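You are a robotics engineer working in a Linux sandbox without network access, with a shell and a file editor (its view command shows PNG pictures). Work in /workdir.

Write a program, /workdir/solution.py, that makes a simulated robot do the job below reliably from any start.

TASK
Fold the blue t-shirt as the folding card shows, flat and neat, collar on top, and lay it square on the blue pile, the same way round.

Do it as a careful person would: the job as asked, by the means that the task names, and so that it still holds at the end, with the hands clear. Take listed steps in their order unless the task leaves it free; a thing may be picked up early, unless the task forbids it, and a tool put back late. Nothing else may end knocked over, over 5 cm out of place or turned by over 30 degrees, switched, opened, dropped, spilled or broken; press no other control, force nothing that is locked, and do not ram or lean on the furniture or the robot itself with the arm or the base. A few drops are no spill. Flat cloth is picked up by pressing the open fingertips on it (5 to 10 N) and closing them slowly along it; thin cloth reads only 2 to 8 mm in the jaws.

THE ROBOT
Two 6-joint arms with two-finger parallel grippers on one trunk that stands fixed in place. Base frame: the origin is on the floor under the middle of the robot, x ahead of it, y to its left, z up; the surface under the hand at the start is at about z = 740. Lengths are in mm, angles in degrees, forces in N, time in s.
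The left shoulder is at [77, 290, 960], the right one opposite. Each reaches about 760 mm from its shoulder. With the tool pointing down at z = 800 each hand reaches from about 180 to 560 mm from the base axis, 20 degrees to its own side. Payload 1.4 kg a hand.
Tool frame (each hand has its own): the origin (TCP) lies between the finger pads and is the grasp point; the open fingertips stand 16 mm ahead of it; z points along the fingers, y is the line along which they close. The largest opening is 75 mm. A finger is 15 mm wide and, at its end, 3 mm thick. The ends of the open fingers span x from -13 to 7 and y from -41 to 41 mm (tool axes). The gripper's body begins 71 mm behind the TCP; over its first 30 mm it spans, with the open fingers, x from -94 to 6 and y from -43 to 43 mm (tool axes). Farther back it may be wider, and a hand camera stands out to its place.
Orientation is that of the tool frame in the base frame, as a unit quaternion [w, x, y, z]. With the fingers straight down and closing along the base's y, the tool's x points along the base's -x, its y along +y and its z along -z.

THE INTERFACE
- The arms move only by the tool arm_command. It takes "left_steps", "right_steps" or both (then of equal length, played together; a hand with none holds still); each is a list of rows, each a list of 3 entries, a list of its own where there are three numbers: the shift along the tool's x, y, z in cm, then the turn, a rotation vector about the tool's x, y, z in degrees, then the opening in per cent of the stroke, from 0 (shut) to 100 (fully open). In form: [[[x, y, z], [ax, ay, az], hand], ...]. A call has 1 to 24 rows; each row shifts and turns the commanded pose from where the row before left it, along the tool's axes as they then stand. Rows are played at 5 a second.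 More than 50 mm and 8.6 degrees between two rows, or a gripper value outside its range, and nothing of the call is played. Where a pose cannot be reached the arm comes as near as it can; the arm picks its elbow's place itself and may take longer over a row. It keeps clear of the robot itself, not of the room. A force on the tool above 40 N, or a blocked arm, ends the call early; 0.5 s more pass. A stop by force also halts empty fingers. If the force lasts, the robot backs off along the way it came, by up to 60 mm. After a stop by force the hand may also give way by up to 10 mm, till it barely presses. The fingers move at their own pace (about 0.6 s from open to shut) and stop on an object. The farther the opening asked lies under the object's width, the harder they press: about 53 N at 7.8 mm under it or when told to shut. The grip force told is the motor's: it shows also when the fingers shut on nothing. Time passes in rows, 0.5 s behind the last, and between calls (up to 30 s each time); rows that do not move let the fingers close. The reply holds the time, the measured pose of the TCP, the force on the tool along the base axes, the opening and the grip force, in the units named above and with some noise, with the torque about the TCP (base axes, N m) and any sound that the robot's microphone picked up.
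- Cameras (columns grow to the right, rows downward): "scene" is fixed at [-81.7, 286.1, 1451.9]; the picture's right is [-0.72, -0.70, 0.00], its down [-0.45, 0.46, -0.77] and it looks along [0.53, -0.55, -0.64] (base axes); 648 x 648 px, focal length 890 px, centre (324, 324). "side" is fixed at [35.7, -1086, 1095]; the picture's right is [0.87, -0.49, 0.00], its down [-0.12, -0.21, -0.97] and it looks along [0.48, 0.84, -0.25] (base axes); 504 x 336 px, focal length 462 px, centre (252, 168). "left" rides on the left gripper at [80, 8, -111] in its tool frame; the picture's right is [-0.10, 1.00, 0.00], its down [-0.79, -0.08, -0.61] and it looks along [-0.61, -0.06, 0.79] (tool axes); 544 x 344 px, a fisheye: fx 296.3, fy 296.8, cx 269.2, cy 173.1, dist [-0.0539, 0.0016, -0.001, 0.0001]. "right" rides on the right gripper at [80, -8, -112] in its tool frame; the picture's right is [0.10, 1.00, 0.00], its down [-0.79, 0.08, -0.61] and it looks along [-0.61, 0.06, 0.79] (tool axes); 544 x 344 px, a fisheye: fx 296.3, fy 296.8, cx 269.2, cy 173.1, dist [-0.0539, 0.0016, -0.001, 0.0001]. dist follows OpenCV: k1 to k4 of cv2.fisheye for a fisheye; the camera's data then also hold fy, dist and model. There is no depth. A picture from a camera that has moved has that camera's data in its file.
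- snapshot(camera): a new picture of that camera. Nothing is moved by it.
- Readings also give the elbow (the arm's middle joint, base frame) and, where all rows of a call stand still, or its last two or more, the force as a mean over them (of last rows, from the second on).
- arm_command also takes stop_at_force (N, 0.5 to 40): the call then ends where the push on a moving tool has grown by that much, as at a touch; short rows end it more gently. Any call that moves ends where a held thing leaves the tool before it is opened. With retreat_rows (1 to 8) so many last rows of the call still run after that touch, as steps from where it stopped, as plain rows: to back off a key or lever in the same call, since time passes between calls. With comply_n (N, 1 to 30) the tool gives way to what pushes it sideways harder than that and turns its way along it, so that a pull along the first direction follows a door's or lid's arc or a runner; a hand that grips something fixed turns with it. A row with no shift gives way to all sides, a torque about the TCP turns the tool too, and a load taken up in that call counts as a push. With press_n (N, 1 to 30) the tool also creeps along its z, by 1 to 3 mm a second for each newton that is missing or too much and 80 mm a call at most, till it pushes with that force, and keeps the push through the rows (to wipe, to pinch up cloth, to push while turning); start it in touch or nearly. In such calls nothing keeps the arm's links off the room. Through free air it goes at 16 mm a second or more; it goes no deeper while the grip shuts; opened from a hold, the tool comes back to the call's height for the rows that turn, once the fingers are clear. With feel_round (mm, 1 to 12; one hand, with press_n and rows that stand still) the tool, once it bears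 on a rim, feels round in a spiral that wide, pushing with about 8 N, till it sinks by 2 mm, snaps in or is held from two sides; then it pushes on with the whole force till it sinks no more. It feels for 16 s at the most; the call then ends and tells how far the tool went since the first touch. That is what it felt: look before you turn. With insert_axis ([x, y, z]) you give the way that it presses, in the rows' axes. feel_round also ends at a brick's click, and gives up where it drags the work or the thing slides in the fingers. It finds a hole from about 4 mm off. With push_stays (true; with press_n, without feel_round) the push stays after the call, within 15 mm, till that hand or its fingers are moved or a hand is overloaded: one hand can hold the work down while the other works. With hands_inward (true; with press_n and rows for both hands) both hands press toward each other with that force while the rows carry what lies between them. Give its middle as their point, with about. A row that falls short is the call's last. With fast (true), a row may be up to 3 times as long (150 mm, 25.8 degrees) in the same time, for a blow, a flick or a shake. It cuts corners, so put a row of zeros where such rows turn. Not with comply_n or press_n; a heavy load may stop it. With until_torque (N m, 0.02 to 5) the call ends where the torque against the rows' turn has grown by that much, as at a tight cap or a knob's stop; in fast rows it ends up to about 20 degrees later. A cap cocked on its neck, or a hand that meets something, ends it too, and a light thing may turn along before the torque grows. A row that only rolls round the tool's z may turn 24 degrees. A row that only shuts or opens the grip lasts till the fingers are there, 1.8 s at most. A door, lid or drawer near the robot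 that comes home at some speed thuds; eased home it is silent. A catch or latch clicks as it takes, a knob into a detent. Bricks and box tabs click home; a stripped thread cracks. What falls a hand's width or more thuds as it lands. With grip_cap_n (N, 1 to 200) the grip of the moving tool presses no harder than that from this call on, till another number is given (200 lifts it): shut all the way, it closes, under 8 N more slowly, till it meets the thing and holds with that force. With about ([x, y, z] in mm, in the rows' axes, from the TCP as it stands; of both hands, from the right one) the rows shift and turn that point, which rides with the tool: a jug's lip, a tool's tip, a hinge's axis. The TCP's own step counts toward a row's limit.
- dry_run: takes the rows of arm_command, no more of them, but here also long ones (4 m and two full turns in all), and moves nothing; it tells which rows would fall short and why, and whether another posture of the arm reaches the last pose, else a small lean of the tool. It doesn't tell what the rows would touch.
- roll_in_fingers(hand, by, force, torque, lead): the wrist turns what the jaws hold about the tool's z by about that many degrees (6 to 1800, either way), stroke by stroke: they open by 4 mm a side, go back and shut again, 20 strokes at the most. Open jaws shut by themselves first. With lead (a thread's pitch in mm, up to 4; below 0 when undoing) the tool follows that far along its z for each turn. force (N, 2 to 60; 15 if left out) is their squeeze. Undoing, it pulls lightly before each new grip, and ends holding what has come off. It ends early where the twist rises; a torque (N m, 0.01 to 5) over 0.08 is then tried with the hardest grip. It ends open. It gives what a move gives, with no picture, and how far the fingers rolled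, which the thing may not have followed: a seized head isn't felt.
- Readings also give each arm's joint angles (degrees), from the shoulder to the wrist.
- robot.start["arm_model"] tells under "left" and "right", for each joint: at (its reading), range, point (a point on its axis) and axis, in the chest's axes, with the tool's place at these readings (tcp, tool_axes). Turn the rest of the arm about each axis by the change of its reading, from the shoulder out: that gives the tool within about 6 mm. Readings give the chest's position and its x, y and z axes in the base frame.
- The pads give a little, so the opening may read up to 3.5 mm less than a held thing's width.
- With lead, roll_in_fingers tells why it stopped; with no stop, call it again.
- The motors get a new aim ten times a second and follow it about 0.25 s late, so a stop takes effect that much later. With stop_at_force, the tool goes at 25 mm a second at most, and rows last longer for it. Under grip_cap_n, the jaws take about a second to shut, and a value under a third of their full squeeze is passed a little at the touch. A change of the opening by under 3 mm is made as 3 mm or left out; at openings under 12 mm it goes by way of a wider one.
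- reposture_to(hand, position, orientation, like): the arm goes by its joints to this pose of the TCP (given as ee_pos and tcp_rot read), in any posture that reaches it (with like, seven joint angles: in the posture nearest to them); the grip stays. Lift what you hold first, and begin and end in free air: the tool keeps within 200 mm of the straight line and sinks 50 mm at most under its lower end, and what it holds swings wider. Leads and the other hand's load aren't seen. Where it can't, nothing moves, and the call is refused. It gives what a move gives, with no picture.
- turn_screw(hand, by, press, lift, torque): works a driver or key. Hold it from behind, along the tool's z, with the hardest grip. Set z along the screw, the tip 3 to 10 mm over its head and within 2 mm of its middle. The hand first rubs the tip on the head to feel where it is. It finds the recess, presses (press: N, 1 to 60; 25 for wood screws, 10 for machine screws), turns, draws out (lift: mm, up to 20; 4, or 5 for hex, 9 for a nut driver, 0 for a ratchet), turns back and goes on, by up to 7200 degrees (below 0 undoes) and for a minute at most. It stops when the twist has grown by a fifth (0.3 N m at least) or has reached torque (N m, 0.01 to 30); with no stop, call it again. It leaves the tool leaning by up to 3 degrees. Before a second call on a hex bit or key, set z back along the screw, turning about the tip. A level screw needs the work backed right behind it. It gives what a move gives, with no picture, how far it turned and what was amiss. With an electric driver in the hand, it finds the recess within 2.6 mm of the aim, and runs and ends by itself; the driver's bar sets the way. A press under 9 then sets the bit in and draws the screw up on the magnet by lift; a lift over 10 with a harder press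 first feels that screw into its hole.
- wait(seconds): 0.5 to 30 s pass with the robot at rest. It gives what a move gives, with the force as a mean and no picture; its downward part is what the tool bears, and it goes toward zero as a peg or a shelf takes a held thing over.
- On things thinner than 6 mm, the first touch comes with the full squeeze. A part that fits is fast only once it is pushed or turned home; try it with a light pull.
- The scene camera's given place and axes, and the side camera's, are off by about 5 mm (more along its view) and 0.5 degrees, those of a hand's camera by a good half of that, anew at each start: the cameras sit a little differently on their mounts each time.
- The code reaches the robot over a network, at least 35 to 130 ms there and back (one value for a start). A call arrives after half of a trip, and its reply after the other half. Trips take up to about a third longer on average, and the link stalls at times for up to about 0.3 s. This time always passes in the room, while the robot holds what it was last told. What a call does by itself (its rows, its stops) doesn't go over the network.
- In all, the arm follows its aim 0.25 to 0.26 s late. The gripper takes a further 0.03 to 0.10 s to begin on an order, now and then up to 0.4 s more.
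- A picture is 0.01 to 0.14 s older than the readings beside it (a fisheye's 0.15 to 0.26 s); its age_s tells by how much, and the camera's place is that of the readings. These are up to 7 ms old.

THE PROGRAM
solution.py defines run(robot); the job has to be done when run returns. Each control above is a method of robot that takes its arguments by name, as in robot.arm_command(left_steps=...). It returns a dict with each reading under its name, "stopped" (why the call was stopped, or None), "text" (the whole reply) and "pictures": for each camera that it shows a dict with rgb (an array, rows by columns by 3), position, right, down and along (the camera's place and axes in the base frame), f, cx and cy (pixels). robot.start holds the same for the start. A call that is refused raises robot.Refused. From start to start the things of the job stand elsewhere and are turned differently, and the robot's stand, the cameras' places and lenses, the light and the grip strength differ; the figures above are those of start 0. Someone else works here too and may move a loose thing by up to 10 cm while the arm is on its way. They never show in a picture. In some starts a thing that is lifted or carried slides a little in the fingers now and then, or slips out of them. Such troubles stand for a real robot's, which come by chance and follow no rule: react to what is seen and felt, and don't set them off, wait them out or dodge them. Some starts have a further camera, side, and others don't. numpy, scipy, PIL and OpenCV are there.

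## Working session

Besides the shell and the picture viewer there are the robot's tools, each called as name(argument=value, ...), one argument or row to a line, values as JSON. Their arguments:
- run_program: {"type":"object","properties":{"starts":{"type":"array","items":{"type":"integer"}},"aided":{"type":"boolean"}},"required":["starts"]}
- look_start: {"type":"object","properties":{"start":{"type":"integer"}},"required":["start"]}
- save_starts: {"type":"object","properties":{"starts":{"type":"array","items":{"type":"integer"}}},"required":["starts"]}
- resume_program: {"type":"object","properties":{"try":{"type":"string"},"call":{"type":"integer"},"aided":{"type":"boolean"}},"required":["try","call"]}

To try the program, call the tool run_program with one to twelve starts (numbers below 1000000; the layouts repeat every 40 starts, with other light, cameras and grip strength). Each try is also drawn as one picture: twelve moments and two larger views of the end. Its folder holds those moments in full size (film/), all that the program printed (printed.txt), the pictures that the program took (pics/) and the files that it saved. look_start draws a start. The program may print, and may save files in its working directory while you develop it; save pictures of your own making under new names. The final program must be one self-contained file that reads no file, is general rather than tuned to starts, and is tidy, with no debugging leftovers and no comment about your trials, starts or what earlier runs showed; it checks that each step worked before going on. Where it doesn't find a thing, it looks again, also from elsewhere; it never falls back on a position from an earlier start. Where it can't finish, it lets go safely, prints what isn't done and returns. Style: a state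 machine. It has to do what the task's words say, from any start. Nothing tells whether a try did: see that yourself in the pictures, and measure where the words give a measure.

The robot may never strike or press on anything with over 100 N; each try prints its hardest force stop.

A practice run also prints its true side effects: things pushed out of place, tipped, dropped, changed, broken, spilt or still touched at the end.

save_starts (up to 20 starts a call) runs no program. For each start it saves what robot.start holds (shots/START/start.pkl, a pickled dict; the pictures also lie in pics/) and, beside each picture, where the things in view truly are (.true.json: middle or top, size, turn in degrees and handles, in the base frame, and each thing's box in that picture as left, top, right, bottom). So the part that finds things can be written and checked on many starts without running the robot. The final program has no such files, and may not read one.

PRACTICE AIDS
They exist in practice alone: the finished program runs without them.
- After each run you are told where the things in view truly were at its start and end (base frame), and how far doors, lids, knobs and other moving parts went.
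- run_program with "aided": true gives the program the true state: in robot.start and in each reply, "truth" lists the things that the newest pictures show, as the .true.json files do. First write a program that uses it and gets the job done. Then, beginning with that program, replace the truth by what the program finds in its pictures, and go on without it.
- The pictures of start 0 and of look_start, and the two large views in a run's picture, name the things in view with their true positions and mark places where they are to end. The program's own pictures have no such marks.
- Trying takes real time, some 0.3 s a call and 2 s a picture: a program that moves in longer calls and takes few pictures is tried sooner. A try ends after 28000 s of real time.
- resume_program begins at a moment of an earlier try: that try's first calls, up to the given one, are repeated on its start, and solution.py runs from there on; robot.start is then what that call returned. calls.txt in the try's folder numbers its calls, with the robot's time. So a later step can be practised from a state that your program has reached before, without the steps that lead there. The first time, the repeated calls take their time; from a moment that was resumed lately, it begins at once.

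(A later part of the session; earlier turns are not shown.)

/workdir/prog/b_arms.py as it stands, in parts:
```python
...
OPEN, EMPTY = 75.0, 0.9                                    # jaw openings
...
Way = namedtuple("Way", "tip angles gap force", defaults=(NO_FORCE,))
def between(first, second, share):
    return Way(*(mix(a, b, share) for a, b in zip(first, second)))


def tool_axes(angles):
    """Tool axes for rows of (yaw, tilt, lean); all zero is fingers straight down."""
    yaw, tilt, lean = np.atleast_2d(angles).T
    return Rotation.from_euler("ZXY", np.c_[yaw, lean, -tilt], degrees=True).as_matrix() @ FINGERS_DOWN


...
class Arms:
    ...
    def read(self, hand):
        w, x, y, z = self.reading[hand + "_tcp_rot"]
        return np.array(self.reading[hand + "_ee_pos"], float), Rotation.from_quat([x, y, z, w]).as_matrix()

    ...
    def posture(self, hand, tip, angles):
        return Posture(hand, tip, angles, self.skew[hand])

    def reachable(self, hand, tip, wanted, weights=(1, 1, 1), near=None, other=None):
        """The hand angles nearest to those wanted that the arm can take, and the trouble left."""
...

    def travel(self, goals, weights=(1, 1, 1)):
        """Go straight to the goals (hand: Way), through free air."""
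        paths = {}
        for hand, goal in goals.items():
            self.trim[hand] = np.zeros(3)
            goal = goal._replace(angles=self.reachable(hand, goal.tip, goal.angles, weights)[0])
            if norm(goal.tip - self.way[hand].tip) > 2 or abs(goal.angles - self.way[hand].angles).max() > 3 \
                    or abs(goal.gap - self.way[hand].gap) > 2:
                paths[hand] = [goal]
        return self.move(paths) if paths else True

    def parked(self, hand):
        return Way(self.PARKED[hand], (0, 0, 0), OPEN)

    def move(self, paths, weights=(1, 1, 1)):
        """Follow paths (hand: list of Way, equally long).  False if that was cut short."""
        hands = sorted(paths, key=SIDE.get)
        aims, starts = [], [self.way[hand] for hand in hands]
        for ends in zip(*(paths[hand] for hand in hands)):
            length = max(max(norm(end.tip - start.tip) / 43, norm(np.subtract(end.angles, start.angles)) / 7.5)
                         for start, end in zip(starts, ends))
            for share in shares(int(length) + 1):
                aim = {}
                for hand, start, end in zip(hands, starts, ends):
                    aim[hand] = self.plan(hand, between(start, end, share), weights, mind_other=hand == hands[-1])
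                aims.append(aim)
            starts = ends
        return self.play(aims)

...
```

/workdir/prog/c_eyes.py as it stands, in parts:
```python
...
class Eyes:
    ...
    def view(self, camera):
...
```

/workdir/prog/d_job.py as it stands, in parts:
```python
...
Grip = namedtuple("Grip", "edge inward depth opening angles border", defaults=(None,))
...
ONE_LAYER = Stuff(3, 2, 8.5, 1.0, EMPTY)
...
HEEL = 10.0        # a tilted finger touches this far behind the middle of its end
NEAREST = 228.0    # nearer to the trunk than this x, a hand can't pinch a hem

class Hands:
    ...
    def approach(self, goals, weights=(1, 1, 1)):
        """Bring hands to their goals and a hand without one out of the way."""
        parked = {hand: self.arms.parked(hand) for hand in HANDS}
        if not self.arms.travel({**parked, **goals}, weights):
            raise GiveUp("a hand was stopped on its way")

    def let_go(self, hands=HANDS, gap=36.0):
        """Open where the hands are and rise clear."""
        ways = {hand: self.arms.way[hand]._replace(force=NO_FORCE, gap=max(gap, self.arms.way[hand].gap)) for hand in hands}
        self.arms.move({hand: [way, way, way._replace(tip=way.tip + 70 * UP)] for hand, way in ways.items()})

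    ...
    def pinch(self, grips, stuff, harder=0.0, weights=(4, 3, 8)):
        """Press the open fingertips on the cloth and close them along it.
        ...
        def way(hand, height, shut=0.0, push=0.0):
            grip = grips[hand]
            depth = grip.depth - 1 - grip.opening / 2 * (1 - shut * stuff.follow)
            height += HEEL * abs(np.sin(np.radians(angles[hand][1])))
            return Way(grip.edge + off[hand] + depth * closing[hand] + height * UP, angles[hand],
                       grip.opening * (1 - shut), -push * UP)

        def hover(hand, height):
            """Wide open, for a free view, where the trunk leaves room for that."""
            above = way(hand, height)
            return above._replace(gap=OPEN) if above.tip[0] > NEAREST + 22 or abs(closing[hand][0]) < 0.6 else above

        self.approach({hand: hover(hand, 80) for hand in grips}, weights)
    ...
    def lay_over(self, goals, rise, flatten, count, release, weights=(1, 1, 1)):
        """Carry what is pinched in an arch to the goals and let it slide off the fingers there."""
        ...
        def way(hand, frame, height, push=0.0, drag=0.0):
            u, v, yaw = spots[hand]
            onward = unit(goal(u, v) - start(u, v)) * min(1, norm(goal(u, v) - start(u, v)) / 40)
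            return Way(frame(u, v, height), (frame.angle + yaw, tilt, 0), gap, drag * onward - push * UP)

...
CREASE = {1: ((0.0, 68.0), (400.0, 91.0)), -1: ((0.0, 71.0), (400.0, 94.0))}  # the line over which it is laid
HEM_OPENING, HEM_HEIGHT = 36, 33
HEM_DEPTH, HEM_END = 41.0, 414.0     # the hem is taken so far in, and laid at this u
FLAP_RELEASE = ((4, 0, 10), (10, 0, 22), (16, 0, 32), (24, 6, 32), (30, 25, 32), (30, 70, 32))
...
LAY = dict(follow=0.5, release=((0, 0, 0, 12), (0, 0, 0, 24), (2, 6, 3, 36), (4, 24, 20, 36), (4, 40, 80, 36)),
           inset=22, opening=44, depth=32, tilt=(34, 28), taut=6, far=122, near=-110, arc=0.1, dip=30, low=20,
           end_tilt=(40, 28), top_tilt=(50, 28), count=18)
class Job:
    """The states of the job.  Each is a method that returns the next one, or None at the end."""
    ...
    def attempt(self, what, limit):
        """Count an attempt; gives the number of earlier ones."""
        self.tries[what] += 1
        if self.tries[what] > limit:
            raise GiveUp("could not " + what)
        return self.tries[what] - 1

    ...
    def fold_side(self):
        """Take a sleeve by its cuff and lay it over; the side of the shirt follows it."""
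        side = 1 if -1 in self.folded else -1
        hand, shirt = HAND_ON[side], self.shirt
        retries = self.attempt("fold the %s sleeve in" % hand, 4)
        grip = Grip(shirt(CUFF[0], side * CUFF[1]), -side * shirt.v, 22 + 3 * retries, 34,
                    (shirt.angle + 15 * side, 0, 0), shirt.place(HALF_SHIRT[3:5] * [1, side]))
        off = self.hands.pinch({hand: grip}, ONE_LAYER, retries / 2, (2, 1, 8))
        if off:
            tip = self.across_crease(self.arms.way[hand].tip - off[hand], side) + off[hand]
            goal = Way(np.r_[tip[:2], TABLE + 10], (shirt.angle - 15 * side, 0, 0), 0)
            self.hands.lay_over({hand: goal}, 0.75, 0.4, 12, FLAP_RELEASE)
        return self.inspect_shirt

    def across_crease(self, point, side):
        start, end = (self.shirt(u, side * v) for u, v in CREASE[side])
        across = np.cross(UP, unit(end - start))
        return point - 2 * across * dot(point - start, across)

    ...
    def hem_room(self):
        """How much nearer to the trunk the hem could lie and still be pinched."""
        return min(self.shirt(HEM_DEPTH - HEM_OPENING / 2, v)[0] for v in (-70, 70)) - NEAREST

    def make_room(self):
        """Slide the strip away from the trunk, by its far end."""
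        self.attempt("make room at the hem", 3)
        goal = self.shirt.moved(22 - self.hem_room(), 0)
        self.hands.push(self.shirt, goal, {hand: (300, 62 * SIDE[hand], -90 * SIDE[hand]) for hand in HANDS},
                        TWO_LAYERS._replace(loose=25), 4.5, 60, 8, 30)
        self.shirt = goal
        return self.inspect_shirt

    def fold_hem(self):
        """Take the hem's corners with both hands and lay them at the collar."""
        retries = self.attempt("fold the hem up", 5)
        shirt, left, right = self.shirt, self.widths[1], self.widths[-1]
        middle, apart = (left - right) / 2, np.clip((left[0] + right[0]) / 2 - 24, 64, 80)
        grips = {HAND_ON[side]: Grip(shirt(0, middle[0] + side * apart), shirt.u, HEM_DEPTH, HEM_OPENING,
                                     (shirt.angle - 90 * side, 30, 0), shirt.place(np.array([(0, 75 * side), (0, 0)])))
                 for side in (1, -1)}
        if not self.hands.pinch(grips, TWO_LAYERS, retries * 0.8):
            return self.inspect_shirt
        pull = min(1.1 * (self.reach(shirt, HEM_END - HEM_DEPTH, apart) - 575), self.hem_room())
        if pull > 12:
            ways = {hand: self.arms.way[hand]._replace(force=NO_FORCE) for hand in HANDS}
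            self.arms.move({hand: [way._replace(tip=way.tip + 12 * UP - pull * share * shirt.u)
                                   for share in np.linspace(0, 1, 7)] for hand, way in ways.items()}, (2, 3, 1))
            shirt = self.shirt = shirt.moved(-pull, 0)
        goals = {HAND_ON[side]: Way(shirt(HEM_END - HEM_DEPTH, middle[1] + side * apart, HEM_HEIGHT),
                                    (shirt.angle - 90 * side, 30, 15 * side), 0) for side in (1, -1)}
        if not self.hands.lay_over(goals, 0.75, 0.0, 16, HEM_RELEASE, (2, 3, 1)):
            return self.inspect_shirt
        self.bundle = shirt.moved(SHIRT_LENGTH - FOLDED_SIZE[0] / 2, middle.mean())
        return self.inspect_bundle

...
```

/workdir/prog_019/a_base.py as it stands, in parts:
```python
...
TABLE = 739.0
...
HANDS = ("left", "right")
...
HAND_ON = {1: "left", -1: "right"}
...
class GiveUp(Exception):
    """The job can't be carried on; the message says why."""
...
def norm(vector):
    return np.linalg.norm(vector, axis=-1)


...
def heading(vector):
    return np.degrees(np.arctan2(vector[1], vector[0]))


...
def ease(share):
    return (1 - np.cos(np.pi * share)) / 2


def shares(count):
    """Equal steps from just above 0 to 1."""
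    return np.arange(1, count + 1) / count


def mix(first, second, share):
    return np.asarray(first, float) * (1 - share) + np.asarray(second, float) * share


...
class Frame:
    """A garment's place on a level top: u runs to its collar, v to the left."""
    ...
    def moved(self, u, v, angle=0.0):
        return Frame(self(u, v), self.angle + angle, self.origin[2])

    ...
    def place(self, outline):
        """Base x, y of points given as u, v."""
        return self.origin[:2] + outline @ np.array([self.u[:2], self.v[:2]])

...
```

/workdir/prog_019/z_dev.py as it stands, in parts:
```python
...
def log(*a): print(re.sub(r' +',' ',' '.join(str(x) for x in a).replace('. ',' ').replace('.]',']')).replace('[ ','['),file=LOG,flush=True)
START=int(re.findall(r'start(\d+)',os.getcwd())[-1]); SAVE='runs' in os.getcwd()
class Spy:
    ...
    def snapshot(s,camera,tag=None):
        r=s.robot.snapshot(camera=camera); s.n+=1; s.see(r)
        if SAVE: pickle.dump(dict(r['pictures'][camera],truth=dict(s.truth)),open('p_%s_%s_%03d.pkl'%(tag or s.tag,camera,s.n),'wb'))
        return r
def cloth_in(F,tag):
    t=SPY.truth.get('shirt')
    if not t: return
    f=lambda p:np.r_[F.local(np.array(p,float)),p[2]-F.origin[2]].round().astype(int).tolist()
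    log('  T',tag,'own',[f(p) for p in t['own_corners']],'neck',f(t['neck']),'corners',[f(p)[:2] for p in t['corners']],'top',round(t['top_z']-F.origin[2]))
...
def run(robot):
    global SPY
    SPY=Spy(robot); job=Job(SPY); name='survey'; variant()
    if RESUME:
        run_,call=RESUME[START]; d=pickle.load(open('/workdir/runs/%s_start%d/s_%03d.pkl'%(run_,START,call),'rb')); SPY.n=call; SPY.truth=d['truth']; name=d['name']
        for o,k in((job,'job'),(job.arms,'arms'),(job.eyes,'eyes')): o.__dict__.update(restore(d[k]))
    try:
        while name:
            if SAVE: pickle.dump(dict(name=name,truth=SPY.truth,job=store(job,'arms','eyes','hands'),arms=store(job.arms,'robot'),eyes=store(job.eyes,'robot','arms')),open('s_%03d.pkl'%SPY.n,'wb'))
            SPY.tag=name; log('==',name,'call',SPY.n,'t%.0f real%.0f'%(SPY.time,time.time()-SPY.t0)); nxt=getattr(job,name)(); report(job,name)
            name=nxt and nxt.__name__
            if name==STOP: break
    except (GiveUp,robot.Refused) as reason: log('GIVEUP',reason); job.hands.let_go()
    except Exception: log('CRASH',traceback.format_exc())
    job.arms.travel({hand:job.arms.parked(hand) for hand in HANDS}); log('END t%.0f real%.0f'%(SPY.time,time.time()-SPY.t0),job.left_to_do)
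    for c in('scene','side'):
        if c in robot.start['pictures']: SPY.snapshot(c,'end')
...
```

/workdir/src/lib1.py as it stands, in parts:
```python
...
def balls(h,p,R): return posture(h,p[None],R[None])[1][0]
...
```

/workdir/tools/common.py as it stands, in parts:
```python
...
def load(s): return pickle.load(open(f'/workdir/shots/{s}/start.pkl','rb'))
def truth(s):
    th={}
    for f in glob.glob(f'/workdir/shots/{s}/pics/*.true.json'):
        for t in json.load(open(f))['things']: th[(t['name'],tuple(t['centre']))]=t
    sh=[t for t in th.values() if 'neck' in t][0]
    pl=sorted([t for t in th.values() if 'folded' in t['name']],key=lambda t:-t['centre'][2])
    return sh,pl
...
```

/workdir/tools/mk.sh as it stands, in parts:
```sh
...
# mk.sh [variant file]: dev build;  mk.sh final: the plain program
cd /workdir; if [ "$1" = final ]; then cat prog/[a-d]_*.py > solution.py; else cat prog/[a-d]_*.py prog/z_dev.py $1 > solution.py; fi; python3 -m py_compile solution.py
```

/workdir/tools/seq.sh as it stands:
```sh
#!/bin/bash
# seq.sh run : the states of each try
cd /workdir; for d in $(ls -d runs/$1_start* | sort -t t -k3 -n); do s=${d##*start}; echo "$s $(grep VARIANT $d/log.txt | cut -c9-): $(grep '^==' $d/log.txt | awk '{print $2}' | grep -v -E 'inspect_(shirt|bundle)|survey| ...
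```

```bash
cd /workdir; grep -n -E "hu=|hyaw|apex" src/e6.py | cut -c1-330 | tail -8; for s in 4 38; do grep -B2 -A1 '^ !' runs/020_start$s/log.txt | cut -c1-220; done; cat > tools/t21.py <<'EOF'
import sys; sys.path.insert(0,'/workdir/tools'); from dv import *
class A(Arms):
    def __init__(s): s.skew={h:np.eye(3) for h in HANDS}
a=A()
for hand,ys in(('right',(-170,-100,-20,60)),('left',(240,160,60,0))):
  for x in(215,235,255,280,310):
    print(hand,x,[ (np.round(r[0]).astype(int).tolist(),round(r[1])) for r in [a.reachable(hand,np.array([x,y,735.]),(0,0,0),(2,1,8)) for y in ys]])
EOF
python3 tools/t21.py
```

```text
4:    g=dict(at=(P['hu'],sg*166.5),inw=-sg*F.v,yaw=F.ang+sg*P['hyaw'],w=P['hw'],ins=P['hins'],shift=P['hshift'],side=sg*P['hside'])
6:    T=mirror(H[h]['anchor'],F(0,sg*P['hv'])+off,F(P['apex'],sg*167)+off)-sg*F.v*P['hover']
38:    P=dict(F=8,nc=5,pics=1,su=325,apex=300,hu=16,hyaw=0,hw=36,hins=42,hshift=0,hside=0,hv=90,hover=0,uw=40,uins=46,uend=412,uk=.8,fw=44,fins=32,far=110,near=-98,arc=.5)
40:    P.update({3:{},17:dict(hw=28,hins=33,uins=28),25:dict(hu=45,uk=.6),24:dict(edge,hside=10,uins=28),28:dict(edge,hu=45,fins=50),7:dict(hw=44,hins=48,fw=60,fins=45),
41:              20:dict(hshift=1,uins=28,uk=.6),23:dict(edge,hside=-10,fins=50),34:dict(hw=28,hins=33,hu=30,fw=60,fins=45,arc=.9)}[st])
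 T lay own [[45, 91, 5], [38, -98, 6], [8, 40, 7], [5, -36, 11]] neck [72, 20, 2] corners [[-110, -82], [59, -89], [54, 118], [-112, 100]] top 46
 tips [array([-110., 73., 30]), array([-107., -69., 20])]
 ! left hand out of reach, approached as far as the arm can: row 1 (row 1: the arm can't take that pose from this posture; short by 0.0 mm and 4.0 degrees)
 #107 lay_on_pile t191 | r [258 -480 902] A[74 -9 8] e[8 -4 2] r[1 -0 -1] F[-0 1 -1] g36.1 | l [216 -252 902] A[-80 39 -2] e[-9 3 -15] r[0 1 -1] F[1 1 -1] g36.1 
 T lay own [[67, 89, 12], [53, -97, 6], [43, 44, 18], [88, 5, 2]] neck [111, -16, 2] corners [[-103, -82], [98, -105], [86, 120], [-105, 72]] top 40
 tips [array([-102., 58., 27]), array([-98., -71., 20])]
 ! left hand out of reach, approached as far as the arm can: row 4 (row 4: the arm would meet the robot's body; short by 17.0 mm and 2.0 degrees)
 ! stopped in row 4 (left hand): the arm was blocked (arm near the robot's body); the commanded pose is now the measured one
 #112 lay_on_pile t192 | r [207 -453 822] A[81 -4 11] e[0 0 0] r[0 0 0] F[0 0 -1] g35.7 | l [186 -319 829] A[-91 44 -25] e[0 0 0] r[0 0 0] F[1 -1 1] g35.7 CUT
right 215 [([0, -27, 0], -1), ([0, -27, 0], -1), ([0, -27, 0], -1), ([0, -27, 0], -1)]
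right 235 [([0, -20, 0], -2), ([0, -20, 0], -2), ([0, -20, 0], -2), ([0, -20, 0], -2)]
right 255 [([0, -11, 0], -1), ([0, -11, 0], -1), ([0, -11, 0], -1), ([0, -11, 0], -1)]
right 280 [([0, 0, 0], 0), ([0, 0, 0], 0), ([0, 0, 0], 0), ([0, 0, 0], 0)]
right 310 [([0, 0, 0], -30), ([0, 0, 0], -30), ([0, 0, 0], -30), ([0, 0, 0], -30)]
left 215 [([0, -27, 0], -1), ([0, -27, 0], -1), ([0, -27, 0], -1), ([0, -27, 0], -1)]
left 235 [([0, -20, 0], -2), ([0, -20, 0], -2), ([0, -20, 0], -2), ([0, -20, 0], -2)]
left 255 [([0, -11, 0], -1), ([0, -11, 0], -1), ([0, -11, 0], -1), ([0, -11, 0], -1)]
left 280 [([0, 0, 0], 0), ([0, 0, 0], 0), ([0, 0, 0], 0), ([0, 0, 0], 0)]
left 310 [([0, 0, 0], -30), ([0, 0, 0], -30), ([0, 0, 0], -30), ([0, 0, 0], -30)]
```

```bash
cd /workdir; grep -n -i -E "two.hand|both hands" src/*.py | cut -c1-160 | head -8; cat > tools/t22.py <<'EOF'
import sys; sys.path.insert(0,'/workdir/tools'); from dv import *
class A(Arms):
    def __init__(s): s.skew={h:np.eye(3) for h in HANDS}
a=A(); HU=float(sys.argv[1])
for s in range(40):
    t=truth(s)[0]; c=np.array(t['own_corners']); o=(c[0]+c[1])/2; F=Frame(o,heading(c[1]-c[0])-90); out='%2d %4d %4d %3d'%(s,o[0],o[1],F.angle)
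    for side in(-1,1):
        near,far=HAND_ON[side],HAND_ON[-side]; res=[]; An=Af=None
        for sh in np.linspace(0,1,7):
            e=ease(sh); z=np.sin(np.pi*sh)
            tn=F(335+10*e,side*mix(235,-55,e),110*z+8*sh-4); tf=F(HU,side*mix(150,15,e),55*z+8*sh-4)
            An,t1=a.reachable(near,tn,(F.angle+15*side*(1-2*sh),0,0),(2,1,8)); b=a.posture(near,tn,An).balls[0]
            Af,t2=a.reachable(far,tf,(F.angle,0,0),(2,1,8),other=b); res.append((max(t1,t2),Af,a.posture(far,tf,Af).joints[0][0]))
        k=np.argmax([r[0] for r in res]); out+=' | T%3d A0 %-14s A1 %-14s j%4d'%(res[k][0],np.round(res[0][1]).astype(int),np.round(res[-1][1]).astype(int),res[0][2])
    print(out)
EOF
python3 tools/t22.py 40; python3 -c "
import pickle; m=pickle.load(open('/workdir/shots/0/start.pkl','rb'))['arm_model']
for h in m: print(h,[j['range'] for j in m[h]['joints']] if 'joints' in m[h] else list(m[h]))"
```

```text
 0  237  -47  10 | T  0 A0 [14  2 -8]     A1 [ 55 -30  -4]  j -58 | T  0 A0 [ 11 -14   0]  A1 [45 12  0]     j  57
 1  329  155   0 | T 61 A0 [ 1 21  0]     A1 [ 1 30  0]     j -45 | T  7 A0 [40 48  5]     A1 [37 48  4]     j  65
 2  322   93  -2 | T 31 A0 [-3  0  0]     A1 [-6 38  0]     j -46 | T  0 A0 [34 44  4]     A1 [25 48  4]     j  63
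 3  193   35   0 | T  5 A0 [ 13 -18   0]  A1 [ 40 -20  -2]  j -55 | T  0 A0 [-23 -21   2]  A1 [-31 -20   3]  j  58
 4  215   32  13 | T  0 A0 [15 -2  0]     A1 [ 71 -42  -3]  j -54 | T  0 A0 [-22 -26   3]  A1 [53  6  4]     j  58
 5  283   65   6 | T 21 A0 [8 6 0]        A1 [-29  40   0]  j -50 | T  0 A0 [36 30  4]     A1 [29 33  2]     j  66
 6  250   22  11 | T  1 A0 [19  2 -1]     A1 [-50  37   0]  j -54 | T  0 A0 [-12 -10   6]  A1 [19  6  2]     j  58
 7  216   62  -3 | T  0 A0 [ -3 -15   0]  A1 [ 45 -22  -6]  j -54 | T  0 A0 [-31  -6   6]  A1 [-37  -8   6]  j  61
 8  272   84   4 | T 21 A0 [5 0 0]        A1 [ 59 -42  -3]  j -49 | T  1 A0 [44 37  3]     A1 [ 1 13  7]     j  68
 9  226   24 -12 | T  0 A0 [  3 -21  -2]  A1 [10 -8 -3]     j -56 | T  0 A0 [-24  -6   2]  A1 [-56 -31   4]  j  55
10  199 -115  10 | T  0 A0 [ 47 -30  -5]  A1 [ 47 -26  -4]  j -57 | T  5 A0 [ -6 -39   0]  A1 [-36 -36   2]  j  47
11  202  101  -4 | T  3 A0 [  8 -21  -2]  A1 [ 42 -39  -2]  j -50 | T  0 A0 [-45 -24   4]  A1 [-38 -14   4]  j  59
12  257   47   1 | T  6 A0 [2 0 0]        A1 [46 28 -8]     j -54 | T  0 A0 [-3  5 10]     A1 [-25  10   6]  j  60
13  243   68  -4 | T  0 A0 [-4 -4  0]     A1 [-48  26  -3]  j -55 | T  0 A0 [-44 -18   4]  A1 [-47 -26   4]  j  55
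14  289  -14  15 | T  9 A0 [-17  44  -4]  A1 [-25  44  -2]  j -61 | T  0 A0 [15  4  0]     A1 [15 20  0]     j  60
15  232  161  -5 | T 16 A0 [ -6 -11   0]  A1 [-53  21  -1]  j -47 | T  0 A0 [60 44 14]     A1 [-41 -25   4]  j  66
16  273  -42   3 | T  1 A0 [ 7 17 -6]     A1 [-33  34  -2]  j -62 | T  1 A0 [3 0 0]        A1 [29 27  2]     j  55
17  206   40   0 | T  1 A0 [  0 -15   0]  A1 [ 40 -21  -4]  j -56 | T  0 A0 [-24 -14   2]  A1 [-34 -12   2]  j  59
18  263    4  -4 | T  2 A0 [-6  6  0]     A1 [-35  25  -2]  j -60 | T  0 A0 [-5  5  2]     A1 [42 34  0]     j  57
19  234   61   2 | T  0 A0 [2 0 0]        A1 [-55  30  -1]  j -55 | T  0 A0 [-35  -6   6]  A1 [-30   0   4]  j  61
20  191   -9   6 | T  0 A0 [ 13 -14   0]  A1 [ 43 -19  -4]  j -58 | T  0 A0 [-13 -27   2]  A1 [-31 -20   0]  j  56
21  284   -6   5 | T  1 A0 [ 0 18 -2]     A1 [-28  38   0]  j -59 | T  0 A0 [5 8 0]        A1 [21 30  2]     j  59
22  244  -39  12 | T  0 A0 [31 -2 -6]     A1 [ 61 -34  -2]  j -56 | T  1 A0 [  8 -12   0]  A1 [38 10  0]     j  57
23  204   67  -5 | T  0 A0 [  7 -21  -2]  A1 [ 38 -19  -2]  j -53 | T  0 A0 [-22 -11  10]  A1 [-42 -13   4]  j  60
24  202    0   4 | T  0 A0 [  8 -11   0]  A1 [ 46 -10  -2]  j -58 | T  0 A0 [-11 -21   2]  A1 [-29 -16   2]  j  57
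25  213   56   0 | T  0 A0 [  0 -14   0]  A1 [ 51 -24  -6]  j -54 | T  0 A0 [-30 -10   4]  A1 [-29 -12   6]  j  61
26  203  113   5 | T  8 A0 [  5 -11   0]  A1 [ 48 -22  -6]  j -49 | T  0 A0 [-45 -34   4]  A1 [-22 -18   2]  j  60
27  249  -18  -1 | T  0 A0 [17  2 -2]     A1 [-42  22  -2]  j -59 | T  0 A0 [-2  0  0]     A1 [47 28  0]     j  57
28  195    3   2 | T  0 A0 [  9 -16   0]  A1 [ 39 -19  -4]  j -57 | T  0 A0 [-13 -22   2]  A1 [-31 -19   2]  j  57
29  230   36   4 | T  0 A0 [5 0 0]        A1 [-57  32  -2]  j -56 | T  0 A0 [-22 -10   4]  A1 [-24  -4   4]  j  59
30  187   57   7 | T  1 A0 [  8 -15   0]  A1 [ 60 -28  -4]  j -53 | T  4 A0 [-25 -31   4]  A1 [-32 -21   0]  j  59
31  304  118   1 | T 38 A0 [1 5 0]        A1 [-2 38  0]     j -46 | T  0 A0 [43 44  4]     A1 [25 48  2]     j  65
32  307   37   8 | T 24 A0 [ 9 22  0]     A1 [-7 48 -2]     j -55 | T  0 A0 [11 25  0]     A1 [14 32  2]     j  64
33  205  116  11 | T 17 A0 [12 -2  0]     A1 [ 58 -40  -2]  j -49 | T  0 A0 [79 28 10]     A1 [-17 -19   2]  j  71
34  204   67   0 | T  1 A0 [  0 -15   0]  A1 [ 50 -40  -2]  j -54 | T  0 A0 [-30 -16   6]  A1 [-31 -15   4]  j  60
35  323  100  -1 | T 35 A0 [0 5 0]        A1 [-6 36  0]     j -46 | T  0 A0 [35 44  4]     A1 [27 46  2]     j  63
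36  240  -10   9 | T  0 A0 [22 -1 -2]     A1 [-54  34   0]  j -56 | T  0 A0 [ -1 -11   2]  A1 [-18   0   2]  j  58
37  268   53   4 | T  9 A0 [4 0 0]        A1 [-38  34  -1]  j -52 | T  0 A0 [-13   6  10]  A1 [31 26  4]     j  61
38  185   76   3 | T  1 A0 [ 20 -18   0]  A1 [ 54 -25  -4]  j -51 | T  3 A0 [-31 -29   4]  A1 [-30 -21  -2]  j  60
39  194    7   9 | T  0 A0 [ 10 -10   0]  A1 [ 54 -26  -2]  j -57 | T  0 A0 [-15 -30   2]  A1 [-26 -18  -3]  j  57
left ['at', 'range', 'point', 'axis', 'slides', 'tcp', 'tool_axes']
right ['at', 'range', 'point', 'axis', 'slides', 'tcp', 'tool_axes']
```

```bash
cd /workdir; ls -l --time-style=+%H:%M src/e[5-9].py | awk '{print $6,$7}' | tr '\n' ' '; echo; for r in 005 006 007 008 009 010; do d=$(ls -d runs/${r}_* | head -1); echo $r $(stat -c %y $d | cut -c12-16) $(ls -d runs/${r}_* | sed 's/.*start//' | tr '\n' ' ') : $(ls $d | tr '\n' ' ' | cut -c1-300); done; sed -n 42,60p src/e6.py | cut -c1-220
```

```text
08:54 src/e5.py 09:10 src/e6.py 09:31 src/e7.py 09:53 src/e8.py 10:11 src/e9.py 
005 08:43 17 20 24 25 28 3 : calls.txt cmd_001.pkl cmd_002.pkl cmd_003.pkl cmd_004.pkl cmd_005.pkl cmd_006.pkl cmd_007.pkl cmd_008.pkl cmd_009.pkl cmd_010.pkl cmd_011.pkl cmd_012.pkl cmd_013.pkl cmd_014.pkl cmd_015.pkl cmd_016.pkl cmd_017.pkl cmd_018.pkl cmd_019.pkl cmd_020.pkl cmd_021.pkl cmd_022.pkl cmd_023.pkl cmd_024.pkl cm
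006 08:47 0 17 3 : calls.txt dry.pkl film film.png log.txt pics printed.txt solution.py
007 08:52 13 19 4 6 : calls.txt cmd_001.pkl cmd_002.pkl cmd_003.pkl cmd_004.pkl cmd_005.pkl cmd_006.pkl cmd_007.pkl cmd_008.pkl cmd_009.pkl cmd_010.pkl cmd_011.pkl cmd_012.pkl cmd_013.pkl cmd_014.pkl cmd_015.pkl cmd_016.pkl cmd_017.pkl cmd_018.pkl cmd_019.pkl cmd_020.pkl cmd_021.pkl cmd_022.pkl cmd_023.pkl cmd_024.pkl cm
008 08:59 11 17 24 25 28 29 3 7 : calls.txt cmd_001.pkl cmd_002.pkl cmd_003.pkl cmd_004.pkl cmd_005.pkl cmd_006.pkl cmd_007.pkl cmd_008.pkl cmd_009.pkl cmd_010.pkl cmd_011.pkl cmd_012.pkl cmd_013.pkl film film.png log.pkl log.txt pics printed.txt solution.py
009 09:23 17 20 23 24 25 28 3 34 7 : calls.txt cmd_001.pkl cmd_002.pkl cmd_003.pkl cmd_004.pkl cmd_005.pkl cmd_006.pkl cmd_007.pkl cmd_008.pkl cmd_009.pkl cmd_010.pkl cmd_011.pkl cmd_012.pkl cmd_013.pkl cmd_014.pkl cmd_015.pkl cmd_016.pkl cmd_017.pkl cmd_018.pkl cmd_019.pkl cmd_020.pkl cmd_021.pkl cmd_022.pkl cmd_023.pkl cmd_024.pkl cm
010 09:47 17 20 23 24 25 28 3 34 7 : calls.txt cmd_001.pkl cmd_002.pkl cmd_003.pkl cmd_004.pkl cmd_005.pkl cmd_006.pkl cmd_007.pkl cmd_008.pkl cmd_009.pkl cmd_010.pkl cmd_011.pkl cmd_012.pkl cmd_013.pkl cmd_014.pkl cmd_015.pkl cmd_016.pkl cmd_017.pkl cmd_018.pkl cmd_019.pkl cmd_020.pkl cmd_021.pkl cmd_022.pkl cmd_023.pkl cmd_024.pkl cm
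    for sg in (-1,1):
        hem(b,F,sg,P); sleeve(b,F,sg,P)
    view(b,F,'sides'); hem_up(b,F,P); view(b,F,'up',200,0,'left',190)
    t=list(b.truth); 
    try: Pl=true_pile(robot.start['truth'])
    except Exception: Pl=true_pile(t)
    flip(b,F,Pl,P)
```

```bash
cd /workdir; python3 - <<'EOF'
p='prog/b_arms.py'; s=open(p).read()
old=s[s.index("    def travel("):s.index("    def parked(")]
new='''    def travel(self, goals, weights=(1, 1, 1)):
        """Go straight to the goals (hand: Way) through free air, starting and ending gently."""
        ends, count = {}, 0
        for hand, goal in goals.items():
            self.trim[hand] = np.zeros(3)
            goal = goal._replace(angles=self.reachable(hand, goal.tip, goal.angles, weights)[0])
            if stride(self.way[hand], goal) > 0.1 or abs(goal.gap - self.way[hand].gap) > 2:
                ends[hand], count = goal, max(count, int(1.3 * stride(self.way[hand], goal)) + 2)
        return not ends or self.move({hand: [between(self.way[hand], end, mix(share, ease(share), 0.5))
                                             for share in shares(count)] for hand, end in ends.items()})

'''
s=s.replace(old,new)
s=s.replace('''def tool_axes(angles):''','''def stride(first, second):
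    """How many rows at full speed lie between two points of a path."""
    return max(norm(second.tip - first.tip) / 43, norm(np.subtract(second.angles, first.angles)) / 7.5)


def tool_axes(angles):''')
old=s[s.index("            length = max(max(norm(end.tip"):s.index("                aim = {}")]
s=s.replace(old,"            for share in shares(int(max(map(stride, starts, ends))) + 1):\n")
open(p,'w').write(s)

p='prog/d_job.py'; s=open(p).read()
s=s.replace('''        parked = {hand: self.arms.parked(hand) for hand in HANDS}
        if not self.arms.travel({**parked, **goals}, weights):
            raise GiveUp("a hand was stopped on its way")
''','''        goals = {hand: goals.get(hand) or self.arms.parked(hand) for hand in HANDS}
        for _ in range(3):
            if self.arms.travel(goals, weights):
                return
            self.let_go()
        raise GiveUp("a hand was stopped on its way")
''')
s=s.replace('''            """Wide open, for a free view, where the trunk leaves room for that."""
            above = way(hand, height)
            return above._replace(gap=OPEN) if above.tip[0] > NEAREST + 22 or abs(closing[hand][0]) < 0.6 else above
''','''            """As wide open as the trunk allows, for a free view."""
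            above = way(hand, height)
            room = 2 * (above.tip[0] - NEAREST + 28) / max(abs(closing[hand][0]), 0.1)
            return above._replace(gap=np.clip(room, above.gap, OPEN))
''')
s=s.replace("NEAREST = 228.0 ","NEAREST = 236.0 ").replace("575), self.hem_room())","575), self.hem_room() + 8)").replace("moved(22 - self.hem_room(), 0)","moved(18 - self.hem_room(), 0)")
s=s.replace("near=-110","near=-94")
s=s.replace('''        retries = self.attempt("fold the %s sleeve in" % hand, 4)
''','''        retries = self.attempt("fold the %s sleeve in" % hand, 4)
        if CORNER and not retries:
            self.fold_corner(side)
''')
s=s.replace('''    def across_crease(self, point, side):
        start, end = (self.shirt(u, side * v) for u, v in CREASE[side])
''','''    def fold_corner(self, side):
        hand, shirt, P = HAND_ON[side], self.shirt, CORNER
        grip = Grip(shirt(P["u"], side * 166.5), -side * shirt.v, P["depth"], 34, (shirt.angle, 0, 0),
                    shirt.place(np.array([(10, side * 166.5), (130, side * 166.5)])))
        for retry in range(2):
            off = self.hands.pinch({hand: grip}, ONE_LAYER, retry, (2, 1, 8))
            if off:
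                tip = self.across_crease(self.arms.way[hand].tip - off[hand], side, P["crease"]) + off[hand]
                goal = Way(np.r_[tip[:2], TABLE + 9], (shirt.angle + P["yaw"] * side, 0, 0), 0)
                self.hands.lay_over({hand: goal}, 0.8, 0.3, 9, FLAP_RELEASE)
                return

    def across_crease(self, point, side, crease=None):
        start, end = (self.shirt(u, side * v) for u, v in crease or CREASE[side])
''')
s=s.replace("self.hands.lay_over({hand: goal}, 0.75, 0.4, 12, FLAP_RELEASE)","self.hands.lay_over({hand: goal}, *ARCH, 12, FLAP_RELEASE)")
s=s.replace("HEM_OPENING, HEM_HEIGHT = 36, 33","CORNER, ARCH = None, (0.75, 0.4)\nHEM_OPENING, HEM_HEIGHT = 36, 33")
open(p,'w').write(s)
p='prog/z_dev.py'; s=open(p).read()
s=s.replace("if name==STOP: break","if STOP and name in STOP.split(): break")
open(p,'w').write(s)
EOF
cat > var/v21.py <<'EOF'
PLAN={0:0,3:0,7:0,17:1,23:1,24:1,25:2,28:2,29:2,34:3,38:3,4:3}
STOP='fold_hem make_room tuck_in'
def variant():
    global CREASE,CORNER,ARCH
    a=PLAN[START]; log('VARIANT',a)
    CREASE={1:((0,80),(400,90)),-1:((0,80),(400,92))}
    if a==0: CORNER=dict(u=35,depth=22,crease=((0,82),(280,167)),yaw=20)
    if a==1: CORNER=dict(u=35,depth=22,crease=((0,82),(420,167)),yaw=15)
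    if a==2: CORNER=dict(u=60,depth=22,crease=((0,84),(330,167)),yaw=20); CREASE={1:((0,70),(400,90)),-1:((0,70),(400,92))}
    if a==3: CORNER=dict(u=35,depth=22,crease=((0,84),(700,167)),yaw=10)
_fc=Job.fold_corner
def fc(s,side): _fc(s,side); SPY.snapshot('scene','corner'); cloth_in(s.shirt,'corner')
Job.fold_corner=fc
EOF
tools/mk.sh var/v21.py
```

```text
(no output)
```

run_program(
  starts=[0,3,7,17,23,24,25,28,29,34,38,4],
  aided=true,
)

```text
start 0: the program ran to its end; ended at 135 s after 89 calls; force stops 0; side effects: none; picture: runs/021_start0/film.png
truly, at the start (base frame, mm): blue t-shirt middle [465.0, -4.0, 742.0], its own corners (two of the hem, then the upper outer ends) [[268.0, -211.0, 742.0], [207.0, 117.0, 742.0], [531.0, 265.0, 743.0], [625.0, -231.0, 743.0]], the middle of its top edge [664.0, 34.0, 742.0], 100% lying open; folded blue t-shirt middle [312.0, -438.0, 792.0], turned -84.0 degrees; folded blue t-shirt middle [324.0, -433.0, 771.0], turned -83.0 degrees; folded blue t-shirt middle [318.0, -431.0, 750.0], turned -85.0 degrees
truly, at the end (base frame, mm): blue t-shirt middle [467.0, 34.0, 745.0], its own corners (two of the hem, then the upper outer ends) [[274.0, -97.0, 746.0], [296.0, -25.0, 760.0], [512.0, 256.0, 748.0], [571.0, 89.0, 765.0]], the middle of its top edge [665.0, 59.0, 742.0], 67% lying open; folded blue t-shirt middle [312.0, -438.0, 792.0], turned -84.0 degrees; folded blue t-shirt middle [324.0, -433.0, 771.0], turned -83.0 degrees; folded blue t-shirt middle [318.0, -431.0, 750.0], turned -85.0 degrees; folding card middle [608.0, -539.0, 873.0], turned -100.0 degrees; grey tote middle [596.0, 600.0, 777.0], turned 0.0 degrees

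start 3: the program ran to its end; ended at 89 s after 57 calls; force stops 0; side effects: none; picture: runs/021_start3/film.png
truly, at the start (base frame, mm): blue t-shirt middle [425.0, 40.0, 742.0], its own corners (two of the hem, then the upper outer ends) [[196.0, -131.0, 742.0], [191.0, 202.0, 742.0], [534.0, 293.0, 742.0], [544.0, -210.0, 743.0]], the middle of its top edge [628.0, 43.0, 742.0], 100% lying open; folded blue t-shirt middle [378.0, -363.0, 792.0], turned -109.0 degrees; folded blue t-shirt middle [386.0, -370.0, 771.0], turned -107.0 degrees; folded blue t-shirt middle [382.0, -361.0, 750.0], turned -110.0 degrees
truly, at the end (base frame, mm): blue t-shirt middle [432.0, 40.0, 747.0], its own corners (two of the hem, then the upper outer ends) [[237.0, 18.0, 751.0], [241.0, 159.0, 753.0], [548.0, -16.0, 754.0], [530.0, 92.0, 757.0]], the middle of its top edge [631.0, 32.0, 742.0], 54% lying open; folded blue t-shirt middle [378.0, -363.0, 792.0], turned -109.0 degrees; folded blue t-shirt middle [386.0, -370.0, 771.0], turned -107.0 degrees; folded blue t-shirt middle [382.0, -361.0, 750.0], turned -110.0 degrees; folding card middle [700.0, -444.0, 873.0], turned -83.0 degrees

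start 7: the program ran to its end; ended at 90 s after 57 calls; force stops 0; side effects: none; picture: runs/021_start7/film.png
truly, at the start (base frame, mm): blue t-shirt middle [447.0, 48.0, 742.0], its own corners (two of the hem, then the upper outer ends) [[206.0, -104.0, 742.0], [226.0, 228.0, 742.0], [576.0, 294.0, 743.0], [547.0, -210.0, 743.0]], the middle of its top edge [650.0, 37.0, 742.0], 100% lying open; folded blue t-shirt middle [323.0, -371.0, 792.0], turned -87.0 degrees; folded blue t-shirt middle [336.0, -370.0, 771.0], turned -86.0 degrees; folded blue t-shirt middle [330.0, -367.0, 750.0], turned -89.0 degrees
truly, at the end (base frame, mm): blue t-shirt middle [451.0, 46.0, 749.0], its own corners (two of the hem, then the upper outer ends) [[260.0, 57.0, 756.0], [268.0, 69.0, 757.0], [562.0, -32.0, 758.0], [569.0, 85.0, 758.0]], the middle of its top edge [645.0, 17.0, 742.0], 47% lying open; folded blue t-shirt middle [323.0, -371.0, 792.0], turned -87.0 degrees; folded blue t-shirt middle [336.0, -370.0, 771.0], turned -86.0 degrees; folded blue t-shirt middle [330.0, -367.0, 750.0], turned -89.0 degrees

start 17: the program ran to its end; ended at 94 s after 61 calls; force stops 0; side effects: none; picture: runs/021_start17/film.png
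truly, at the start (base frame, mm): blue t-shirt middle [438.0, 39.0, 742.0], its own corners (two of the hem, then the upper outer ends) [[205.0, -126.0, 742.0], [208.0, 207.0, 742.0], [555.0, 290.0, 743.0], [550.0, -215.0, 743.0]], the middle of its top edge [641.0, 37.0, 742.0], 100% lying open; folded blue t-shirt middle [318.0, -428.0, 792.0], turned -90.0 degrees; folded blue t-shirt middle [331.0, -429.0, 771.0], turned -89.0 degrees; folded blue t-shirt middle [322.0, -426.0, 750.0], turned -92.0 degrees
truly, at the end (base frame, mm): blue t-shirt middle [434.0, 41.0, 744.0], its own corners (two of the hem, then the upper outer ends) [[239.0, 11.0, 749.0], [203.0, 200.0, 742.0], [552.0, 286.0, 742.0], [527.0, -208.0, 741.0]], the middle of its top edge [633.0, 31.0, 742.0], 94% lying open; folded blue t-shirt middle [318.0, -428.0, 792.0], turned -90.0 degrees; folded blue t-shirt middle [331.0, -429.0, 771.0], turned -89.0 degrees; folded blue t-shirt middle [322.0, -426.0, 750.0], turned -92.0 degrees; folding card middle [636.0, -526.0, 873.0], turned -73.0 degrees

start 23: the program ran to its end; ended at 89 s after 61 calls; force stops 0; side effects: none; picture: runs/021_start23/film.png
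truly, at the start (base frame, mm): blue t-shirt middle [435.0, 44.0, 742.0], its own corners (two of the hem, then the upper outer ends) [[188.0, -99.0, 742.0], [221.0, 233.0, 742.0], [574.0, 284.0, 743.0], [524.0, -218.0, 743.0]], the middle of its top edge [637.0, 24.0, 742.0], 100% lying open; folded blue t-shirt middle [300.0, -420.0, 792.0], turned -84.0 degrees; folded blue t-shirt middle [313.0, -416.0, 771.0], turned -83.0 degrees; folded blue t-shirt middle [306.0, -413.0, 750.0], turned -85.0 degrees
truly, at the end (base frame, mm): blue t-shirt middle [431.0, 46.0, 743.0], its own corners (two of the hem, then the upper outer ends) [[248.0, 51.0, 752.0], [220.0, 230.0, 742.0], [577.0, 276.0, 742.0], [499.0, -215.0, 741.0]], the middle of its top edge [626.0, 13.0, 742.0], 94% lying open; folded blue t-shirt middle [300.0, -420.0, 792.0], turned -84.0 degrees; folded blue t-shirt middle [313.0, -416.0, 771.0], turned -83.0 degrees; folded blue t-shirt middle [306.0, -413.0, 750.0], turned -85.0 degrees; folding card middle [645.0, -499.0, 873.0], turned -75.0 degrees

start 24: the program ran to its end; ended at 76 s after 48 calls; force stops 0; side effects: none; picture: runs/021_start24/film.png
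truly, at the start (base frame, mm): blue t-shirt middle [433.0, 17.0, 742.0], its own corners (two of the hem, then the upper outer ends) [[215.0, -166.0, 742.0], [190.0, 166.0, 742.0], [528.0, 278.0, 743.0], [567.0, -226.0, 743.0]], the middle of its top edge [635.0, 33.0, 742.0], 100% lying open; folded blue t-shirt middle [335.0, -365.0, 792.0], turned -71.0 degrees; folded blue t-shirt middle [346.0, -364.0, 771.0], turned -70.0 degrees; folded blue t-shirt middle [338.0, -359.0, 750.0], turned -72.0 degrees
truly, at the end (base frame, mm): blue t-shirt middle [428.0, 43.0, 746.0], its own corners (two of the hem, then the upper outer ends) [[210.0, -63.0, 747.0], [244.0, 6.0, 756.0], [499.0, 258.0, 742.0], [528.0, 98.0, 758.0]], the middle of its top edge [631.0, 33.0, 742.0], 65% lying open; folded blue t-shirt middle [335.0, -365.0, 792.0], turned -71.0 degrees; folded blue t-shirt middle [346.0, -364.0, 771.0], turned -70.0 degrees; folded blue t-shirt middle [338.0, -359.0, 750.0], turned -72.0 degrees

start 25: the program ran to its end; ended at 198 s after 121 calls; force stops 0; side effects: none; picture: runs/021_start25/film.png
truly, at the start (base frame, mm): blue t-shirt middle [444.0, 54.0, 742.0], its own corners (two of the hem, then the upper outer ends) [[211.0, -110.0, 742.0], [215.0, 223.0, 742.0], [559.0, 304.0, 741.0], [556.0, -200.0, 743.0]], the middle of its top edge [647.0, 52.0, 742.0], 100% lying open; folded blue t-shirt middle [330.0, -392.0, 792.0], turned -86.0 degrees; folded blue t-shirt middle [343.0, -389.0, 771.0], turned -85.0 degrees; folded blue t-shirt middle [337.0, -386.0, 750.0], turned -87.0 degrees
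truly, at the end (base frame, mm): blue t-shirt middle [441.0, 84.0, 746.0], its own corners (two of the hem, then the upper outer ends) [[251.0, 48.0, 757.0], [252.0, 65.0, 755.0], [533.0, 299.0, 742.0], [541.0, 119.0, 760.0]], the middle of its top edge [641.0, 67.0, 742.0], 67% lying open; folded blue t-shirt middle [330.0, -392.0, 792.0], turned -86.0 degrees; folded blue t-shirt middle [343.0, -389.0, 771.0], turned -85.0 degrees; folded blue t-shirt middle [337.0, -386.0, 750.0], turned -87.0 degrees

start 28: the program ran to its end; ended at 135 s after 89 calls; force stops 0; side effects: none; picture: runs/021_start28/film.png
truly, at the start (base frame, mm): blue t-shirt middle [426.0, 15.0, 742.0], its own corners (two of the hem, then the upper outer ends) [[203.0, -163.0, 742.0], [187.0, 170.0, 742.0], [528.0, 273.0, 743.0], [553.0, -231.0, 743.0]], the middle of its top edge [629.0, 25.0, 742.0], 100% lying open; folded blue t-shirt middle [316.0, -370.0, 792.0], turned -100.0 degrees; folded blue t-shirt middle [325.0, -380.0, 771.0], turned -98.0 degrees; folded blue t-shirt middle [320.0, -374.0, 750.0], turned -101.0 degrees
truly, at the end (base frame, mm): blue t-shirt middle [438.0, 7.0, 747.0], its own corners (two of the hem, then the upper outer ends) [[242.0, -17.0, 751.0], [223.0, 102.0, 757.0], [560.0, -37.0, 752.0], [543.0, 47.0, 756.0]], the middle of its top edge [636.0, 13.0, 742.0], 55% lying open; folded blue t-shirt middle [316.0, -370.0, 792.0], turned -100.0 degrees; folded blue t-shirt middle [325.0, -380.0, 771.0], turned -98.0 degrees; folded blue t-shirt middle [320.0, -374.0, 750.0], turned -101.0 degrees; folding card middle [611.0, -515.0, 873.0], turned -92.0 degrees

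start 29: the program ran to its end; ended at 96 s after 64 calls; force stops 0; side effects: none; picture: runs/021_start29/film.png
truly, at the start (base frame, mm): blue t-shirt middle [461.0, 54.0, 742.0], its own corners (two of the hem, then the upper outer ends) [[244.0, -130.0, 742.0], [217.0, 202.0, 742.0], [555.0, 315.0, 743.0], [596.0, -188.0, 743.0]], the middle of its top edge [663.0, 70.0, 742.0], 100% lying open; folded blue t-shirt middle [315.0, -375.0, 792.0], turned -92.0 degrees; folded blue t-shirt middle [325.0, -378.0, 771.0], turned -91.0 degrees; folded blue t-shirt middle [319.0, -374.0, 750.0], turned -94.0 degrees
truly, at the end (base frame, mm): blue t-shirt middle [457.0, 54.0, 743.0], its own corners (two of the hem, then the upper outer ends) [[273.0, 15.0, 757.0], [214.0, 196.0, 742.0], [557.0, 307.0, 742.0], [576.0, -181.0, 741.0]], the middle of its top edge [654.0, 58.0, 742.0], 94% lying open; folded blue t-shirt middle [315.0, -375.0, 792.0], turned -92.0 degrees; folded blue t-shirt middle [325.0, -378.0, 771.0], turned -91.0 degrees; folded blue t-shirt middle [319.0, -374.0, 750.0], turned -94.0 degrees; folding card middle [660.0, -469.0, 873.0], turned -79.0 degrees

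start 34: the program ran to its end; ended at 93 s after 65 calls; force stops 0; side effects: none; picture: runs/021_start34/film.png
truly, at the start (base frame, mm): blue t-shirt middle [436.0, 66.0, 742.0], its own corners (two of the hem, then the upper outer ends) [[203.0, -99.0, 742.0], [206.0, 234.0, 742.0], [553.0, 317.0, 743.0], [549.0, -188.0, 743.0]], the middle of its top edge [639.0, 64.0, 742.0], 100% lying open; folded blue t-shirt middle [301.0, -439.0, 792.0], turned -93.0 degrees; folded blue t-shirt middle [311.0, -443.0, 771.0], turned -92.0 degrees; folded blue t-shirt middle [305.0, -439.0, 750.0], turned -94.0 degrees
truly, at the end (base frame, mm): blue t-shirt middle [444.0, 67.0, 747.0], its own corners (two of the hem, then the upper outer ends) [[220.0, 54.0, 757.0], [219.0, 146.0, 747.0], [561.0, 7.0, 753.0], [569.0, 119.0, 754.0]], the middle of its top edge [642.0, 59.0, 742.0], 53% lying open; folded blue t-shirt middle [301.0, -439.0, 792.0], turned -93.0 degrees; folded blue t-shirt middle [311.0, -443.0, 771.0], turned -92.0 degrees; folded blue t-shirt middle [305.0, -439.0, 750.0], turned -94.0 degrees; folding card middle [652.0, -481.0, 873.0], turned -79.0 degrees

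start 38: the program ran to its end; ended at 41 s after 28 calls; force stops 0; side effects: none; picture: runs/021_start38/film.png
truly, at the start (base frame, mm): blue t-shirt middle [416.0, 92.0, 742.0], its own corners (two of the hem, then the upper outer ends) [[196.0, -90.0, 742.0], [174.0, 243.0, 742.0], [514.0, 352.0, 743.0], [548.0, -152.0, 743.0]], the middle of its top edge [618.0, 106.0, 742.0], 100% lying open; folded blue t-shirt middle [302.0, -366.0, 792.0], turned -83.0 degrees; folded blue t-shirt middle [314.0, -361.0, 771.0], turned -82.0 degrees; folded blue t-shirt middle [307.0, -358.0, 750.0], turned -85.0 degrees
truly, at the end (base frame, mm): blue t-shirt middle [411.0, 99.0, 744.0], its own corners (two of the hem, then the upper outer ends) [[221.0, 60.0, 765.0], [170.0, 235.0, 742.0], [509.0, 349.0, 742.0], [508.0, -136.0, 742.0]], the middle of its top edge [615.0, 103.0, 742.0], 92% lying open; folded blue t-shirt middle [302.0, -366.0, 792.0], turned -83.0 degrees; folded blue t-shirt middle [314.0, -361.0, 771.0], turned -82.0 degrees; folded blue t-shirt middle [307.0, -358.0, 750.0], turned -85.0 degrees; folding card middle [675.0, -441.0, 873.0], turned -92.0 degrees

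start 4: the program ran to its end; ended at 59 s after 39 calls; force stops 0; side effects: none; picture: runs/021_start4/film.png
truly, at the start (base frame, mm): blue t-shirt middle [440.0, 88.0, 742.0], its own corners (two of the hem, then the upper outer ends) [[255.0, -129.0, 742.0], [175.0, 194.0, 742.0], [491.0, 361.0, 743.0], [612.0, -129.0, 743.0]], the middle of its top edge [637.0, 137.0, 742.0], 100% lying open; folded blue t-shirt middle [352.0, -346.0, 792.0], turned -79.0 degrees; folded blue t-shirt middle [364.0, -340.0, 771.0], turned -78.0 degrees; folded blue t-shirt middle [357.0, -336.0, 750.0], turned -81.0 degrees
truly, at the end (base frame, mm): blue t-shirt middle [435.0, 95.0, 744.0], its own corners (two of the hem, then the upper outer ends) [[244.0, 37.0, 755.0], [173.0, 186.0, 742.0], [486.0, 358.0, 742.0], [574.0, -119.0, 742.0]], the middle of its top edge [635.0, 136.0, 742.0], 92% lying open; folded blue t-shirt middle [352.0, -346.0, 792.0], turned -79.0 degrees; folded blue t-shirt middle [364.0, -340.0, 771.0], turned -78.0 degrees; folded blue t-shirt middle [357.0, -336.0, 750.0], turned -81.0 degrees; folding card middle [624.0, -478.0, 873.0], turned -92.0 degrees
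```

```bash
cd /workdir; tools/seq.sh 021; python3 tools/t19.py v/a.png 021 inspect_shirt:-1:right -- 0 3 7 17 / 23 24 25 28 / 29 34 38 4; grep -h -E 'shift|T corner' runs/021_start{17,29,25}/log.txt | sed 's/neck.*//' | tr '\n' ';' | cut -c1-1500
```

```text
0 0: sidex6  GIVEUP could not fold the left sleeve in [0!] 
3 0: sidex2   [0!] 
4 3: sidex2   [0!] 
7 0: sidex2   [0!] 
17 1: sidex5  GIVEUP could not fold the right sleeve in [0!] 
23 1: sidex5  GIVEUP could not fold the right sleeve in [0!] 
24 1: sidex2   [0!] 
25 2: sidex9  GIVEUP could not fold the left sleeve in [0!] 
28 2: sidex5   [0!] 
29 2: sidex5  GIVEUP could not fold the right sleeve in [0!] 
34 3: sidex2   [1!] 
38 3: side   [0!] 
 shift right 1.5; T corner own [[31, -30, 11], [-8, 158, 3], [337, 252, 3], [319, -243, 3]] ; shift right 1.5; shift right 4.0; shift right 1.5; shift right 1.5; shift right 1.5; T corner own [[36, -25, 18], [-11, 159, 3], [335, 252, 3], [316, -242, 3]] ; shift right 0.0; shift right 6.5; shift right 6.5; shift right 6.5; shift right 3.5; T corner own [[34, -22, 18], [-11, 153, 3], [334, 245, 3], [323, -252, 3]] ; shift right 0.0; shift right 2.5; shift right 2.5; shift right 0.5; shift left 6.5; T corner own [[34, -6, 18], [35, 11, 16], [324, 240, 2], [330, 56, 21]] ; shift left 3.0; shift left 4.0; shift left 7.5; shift left 5.0;
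```

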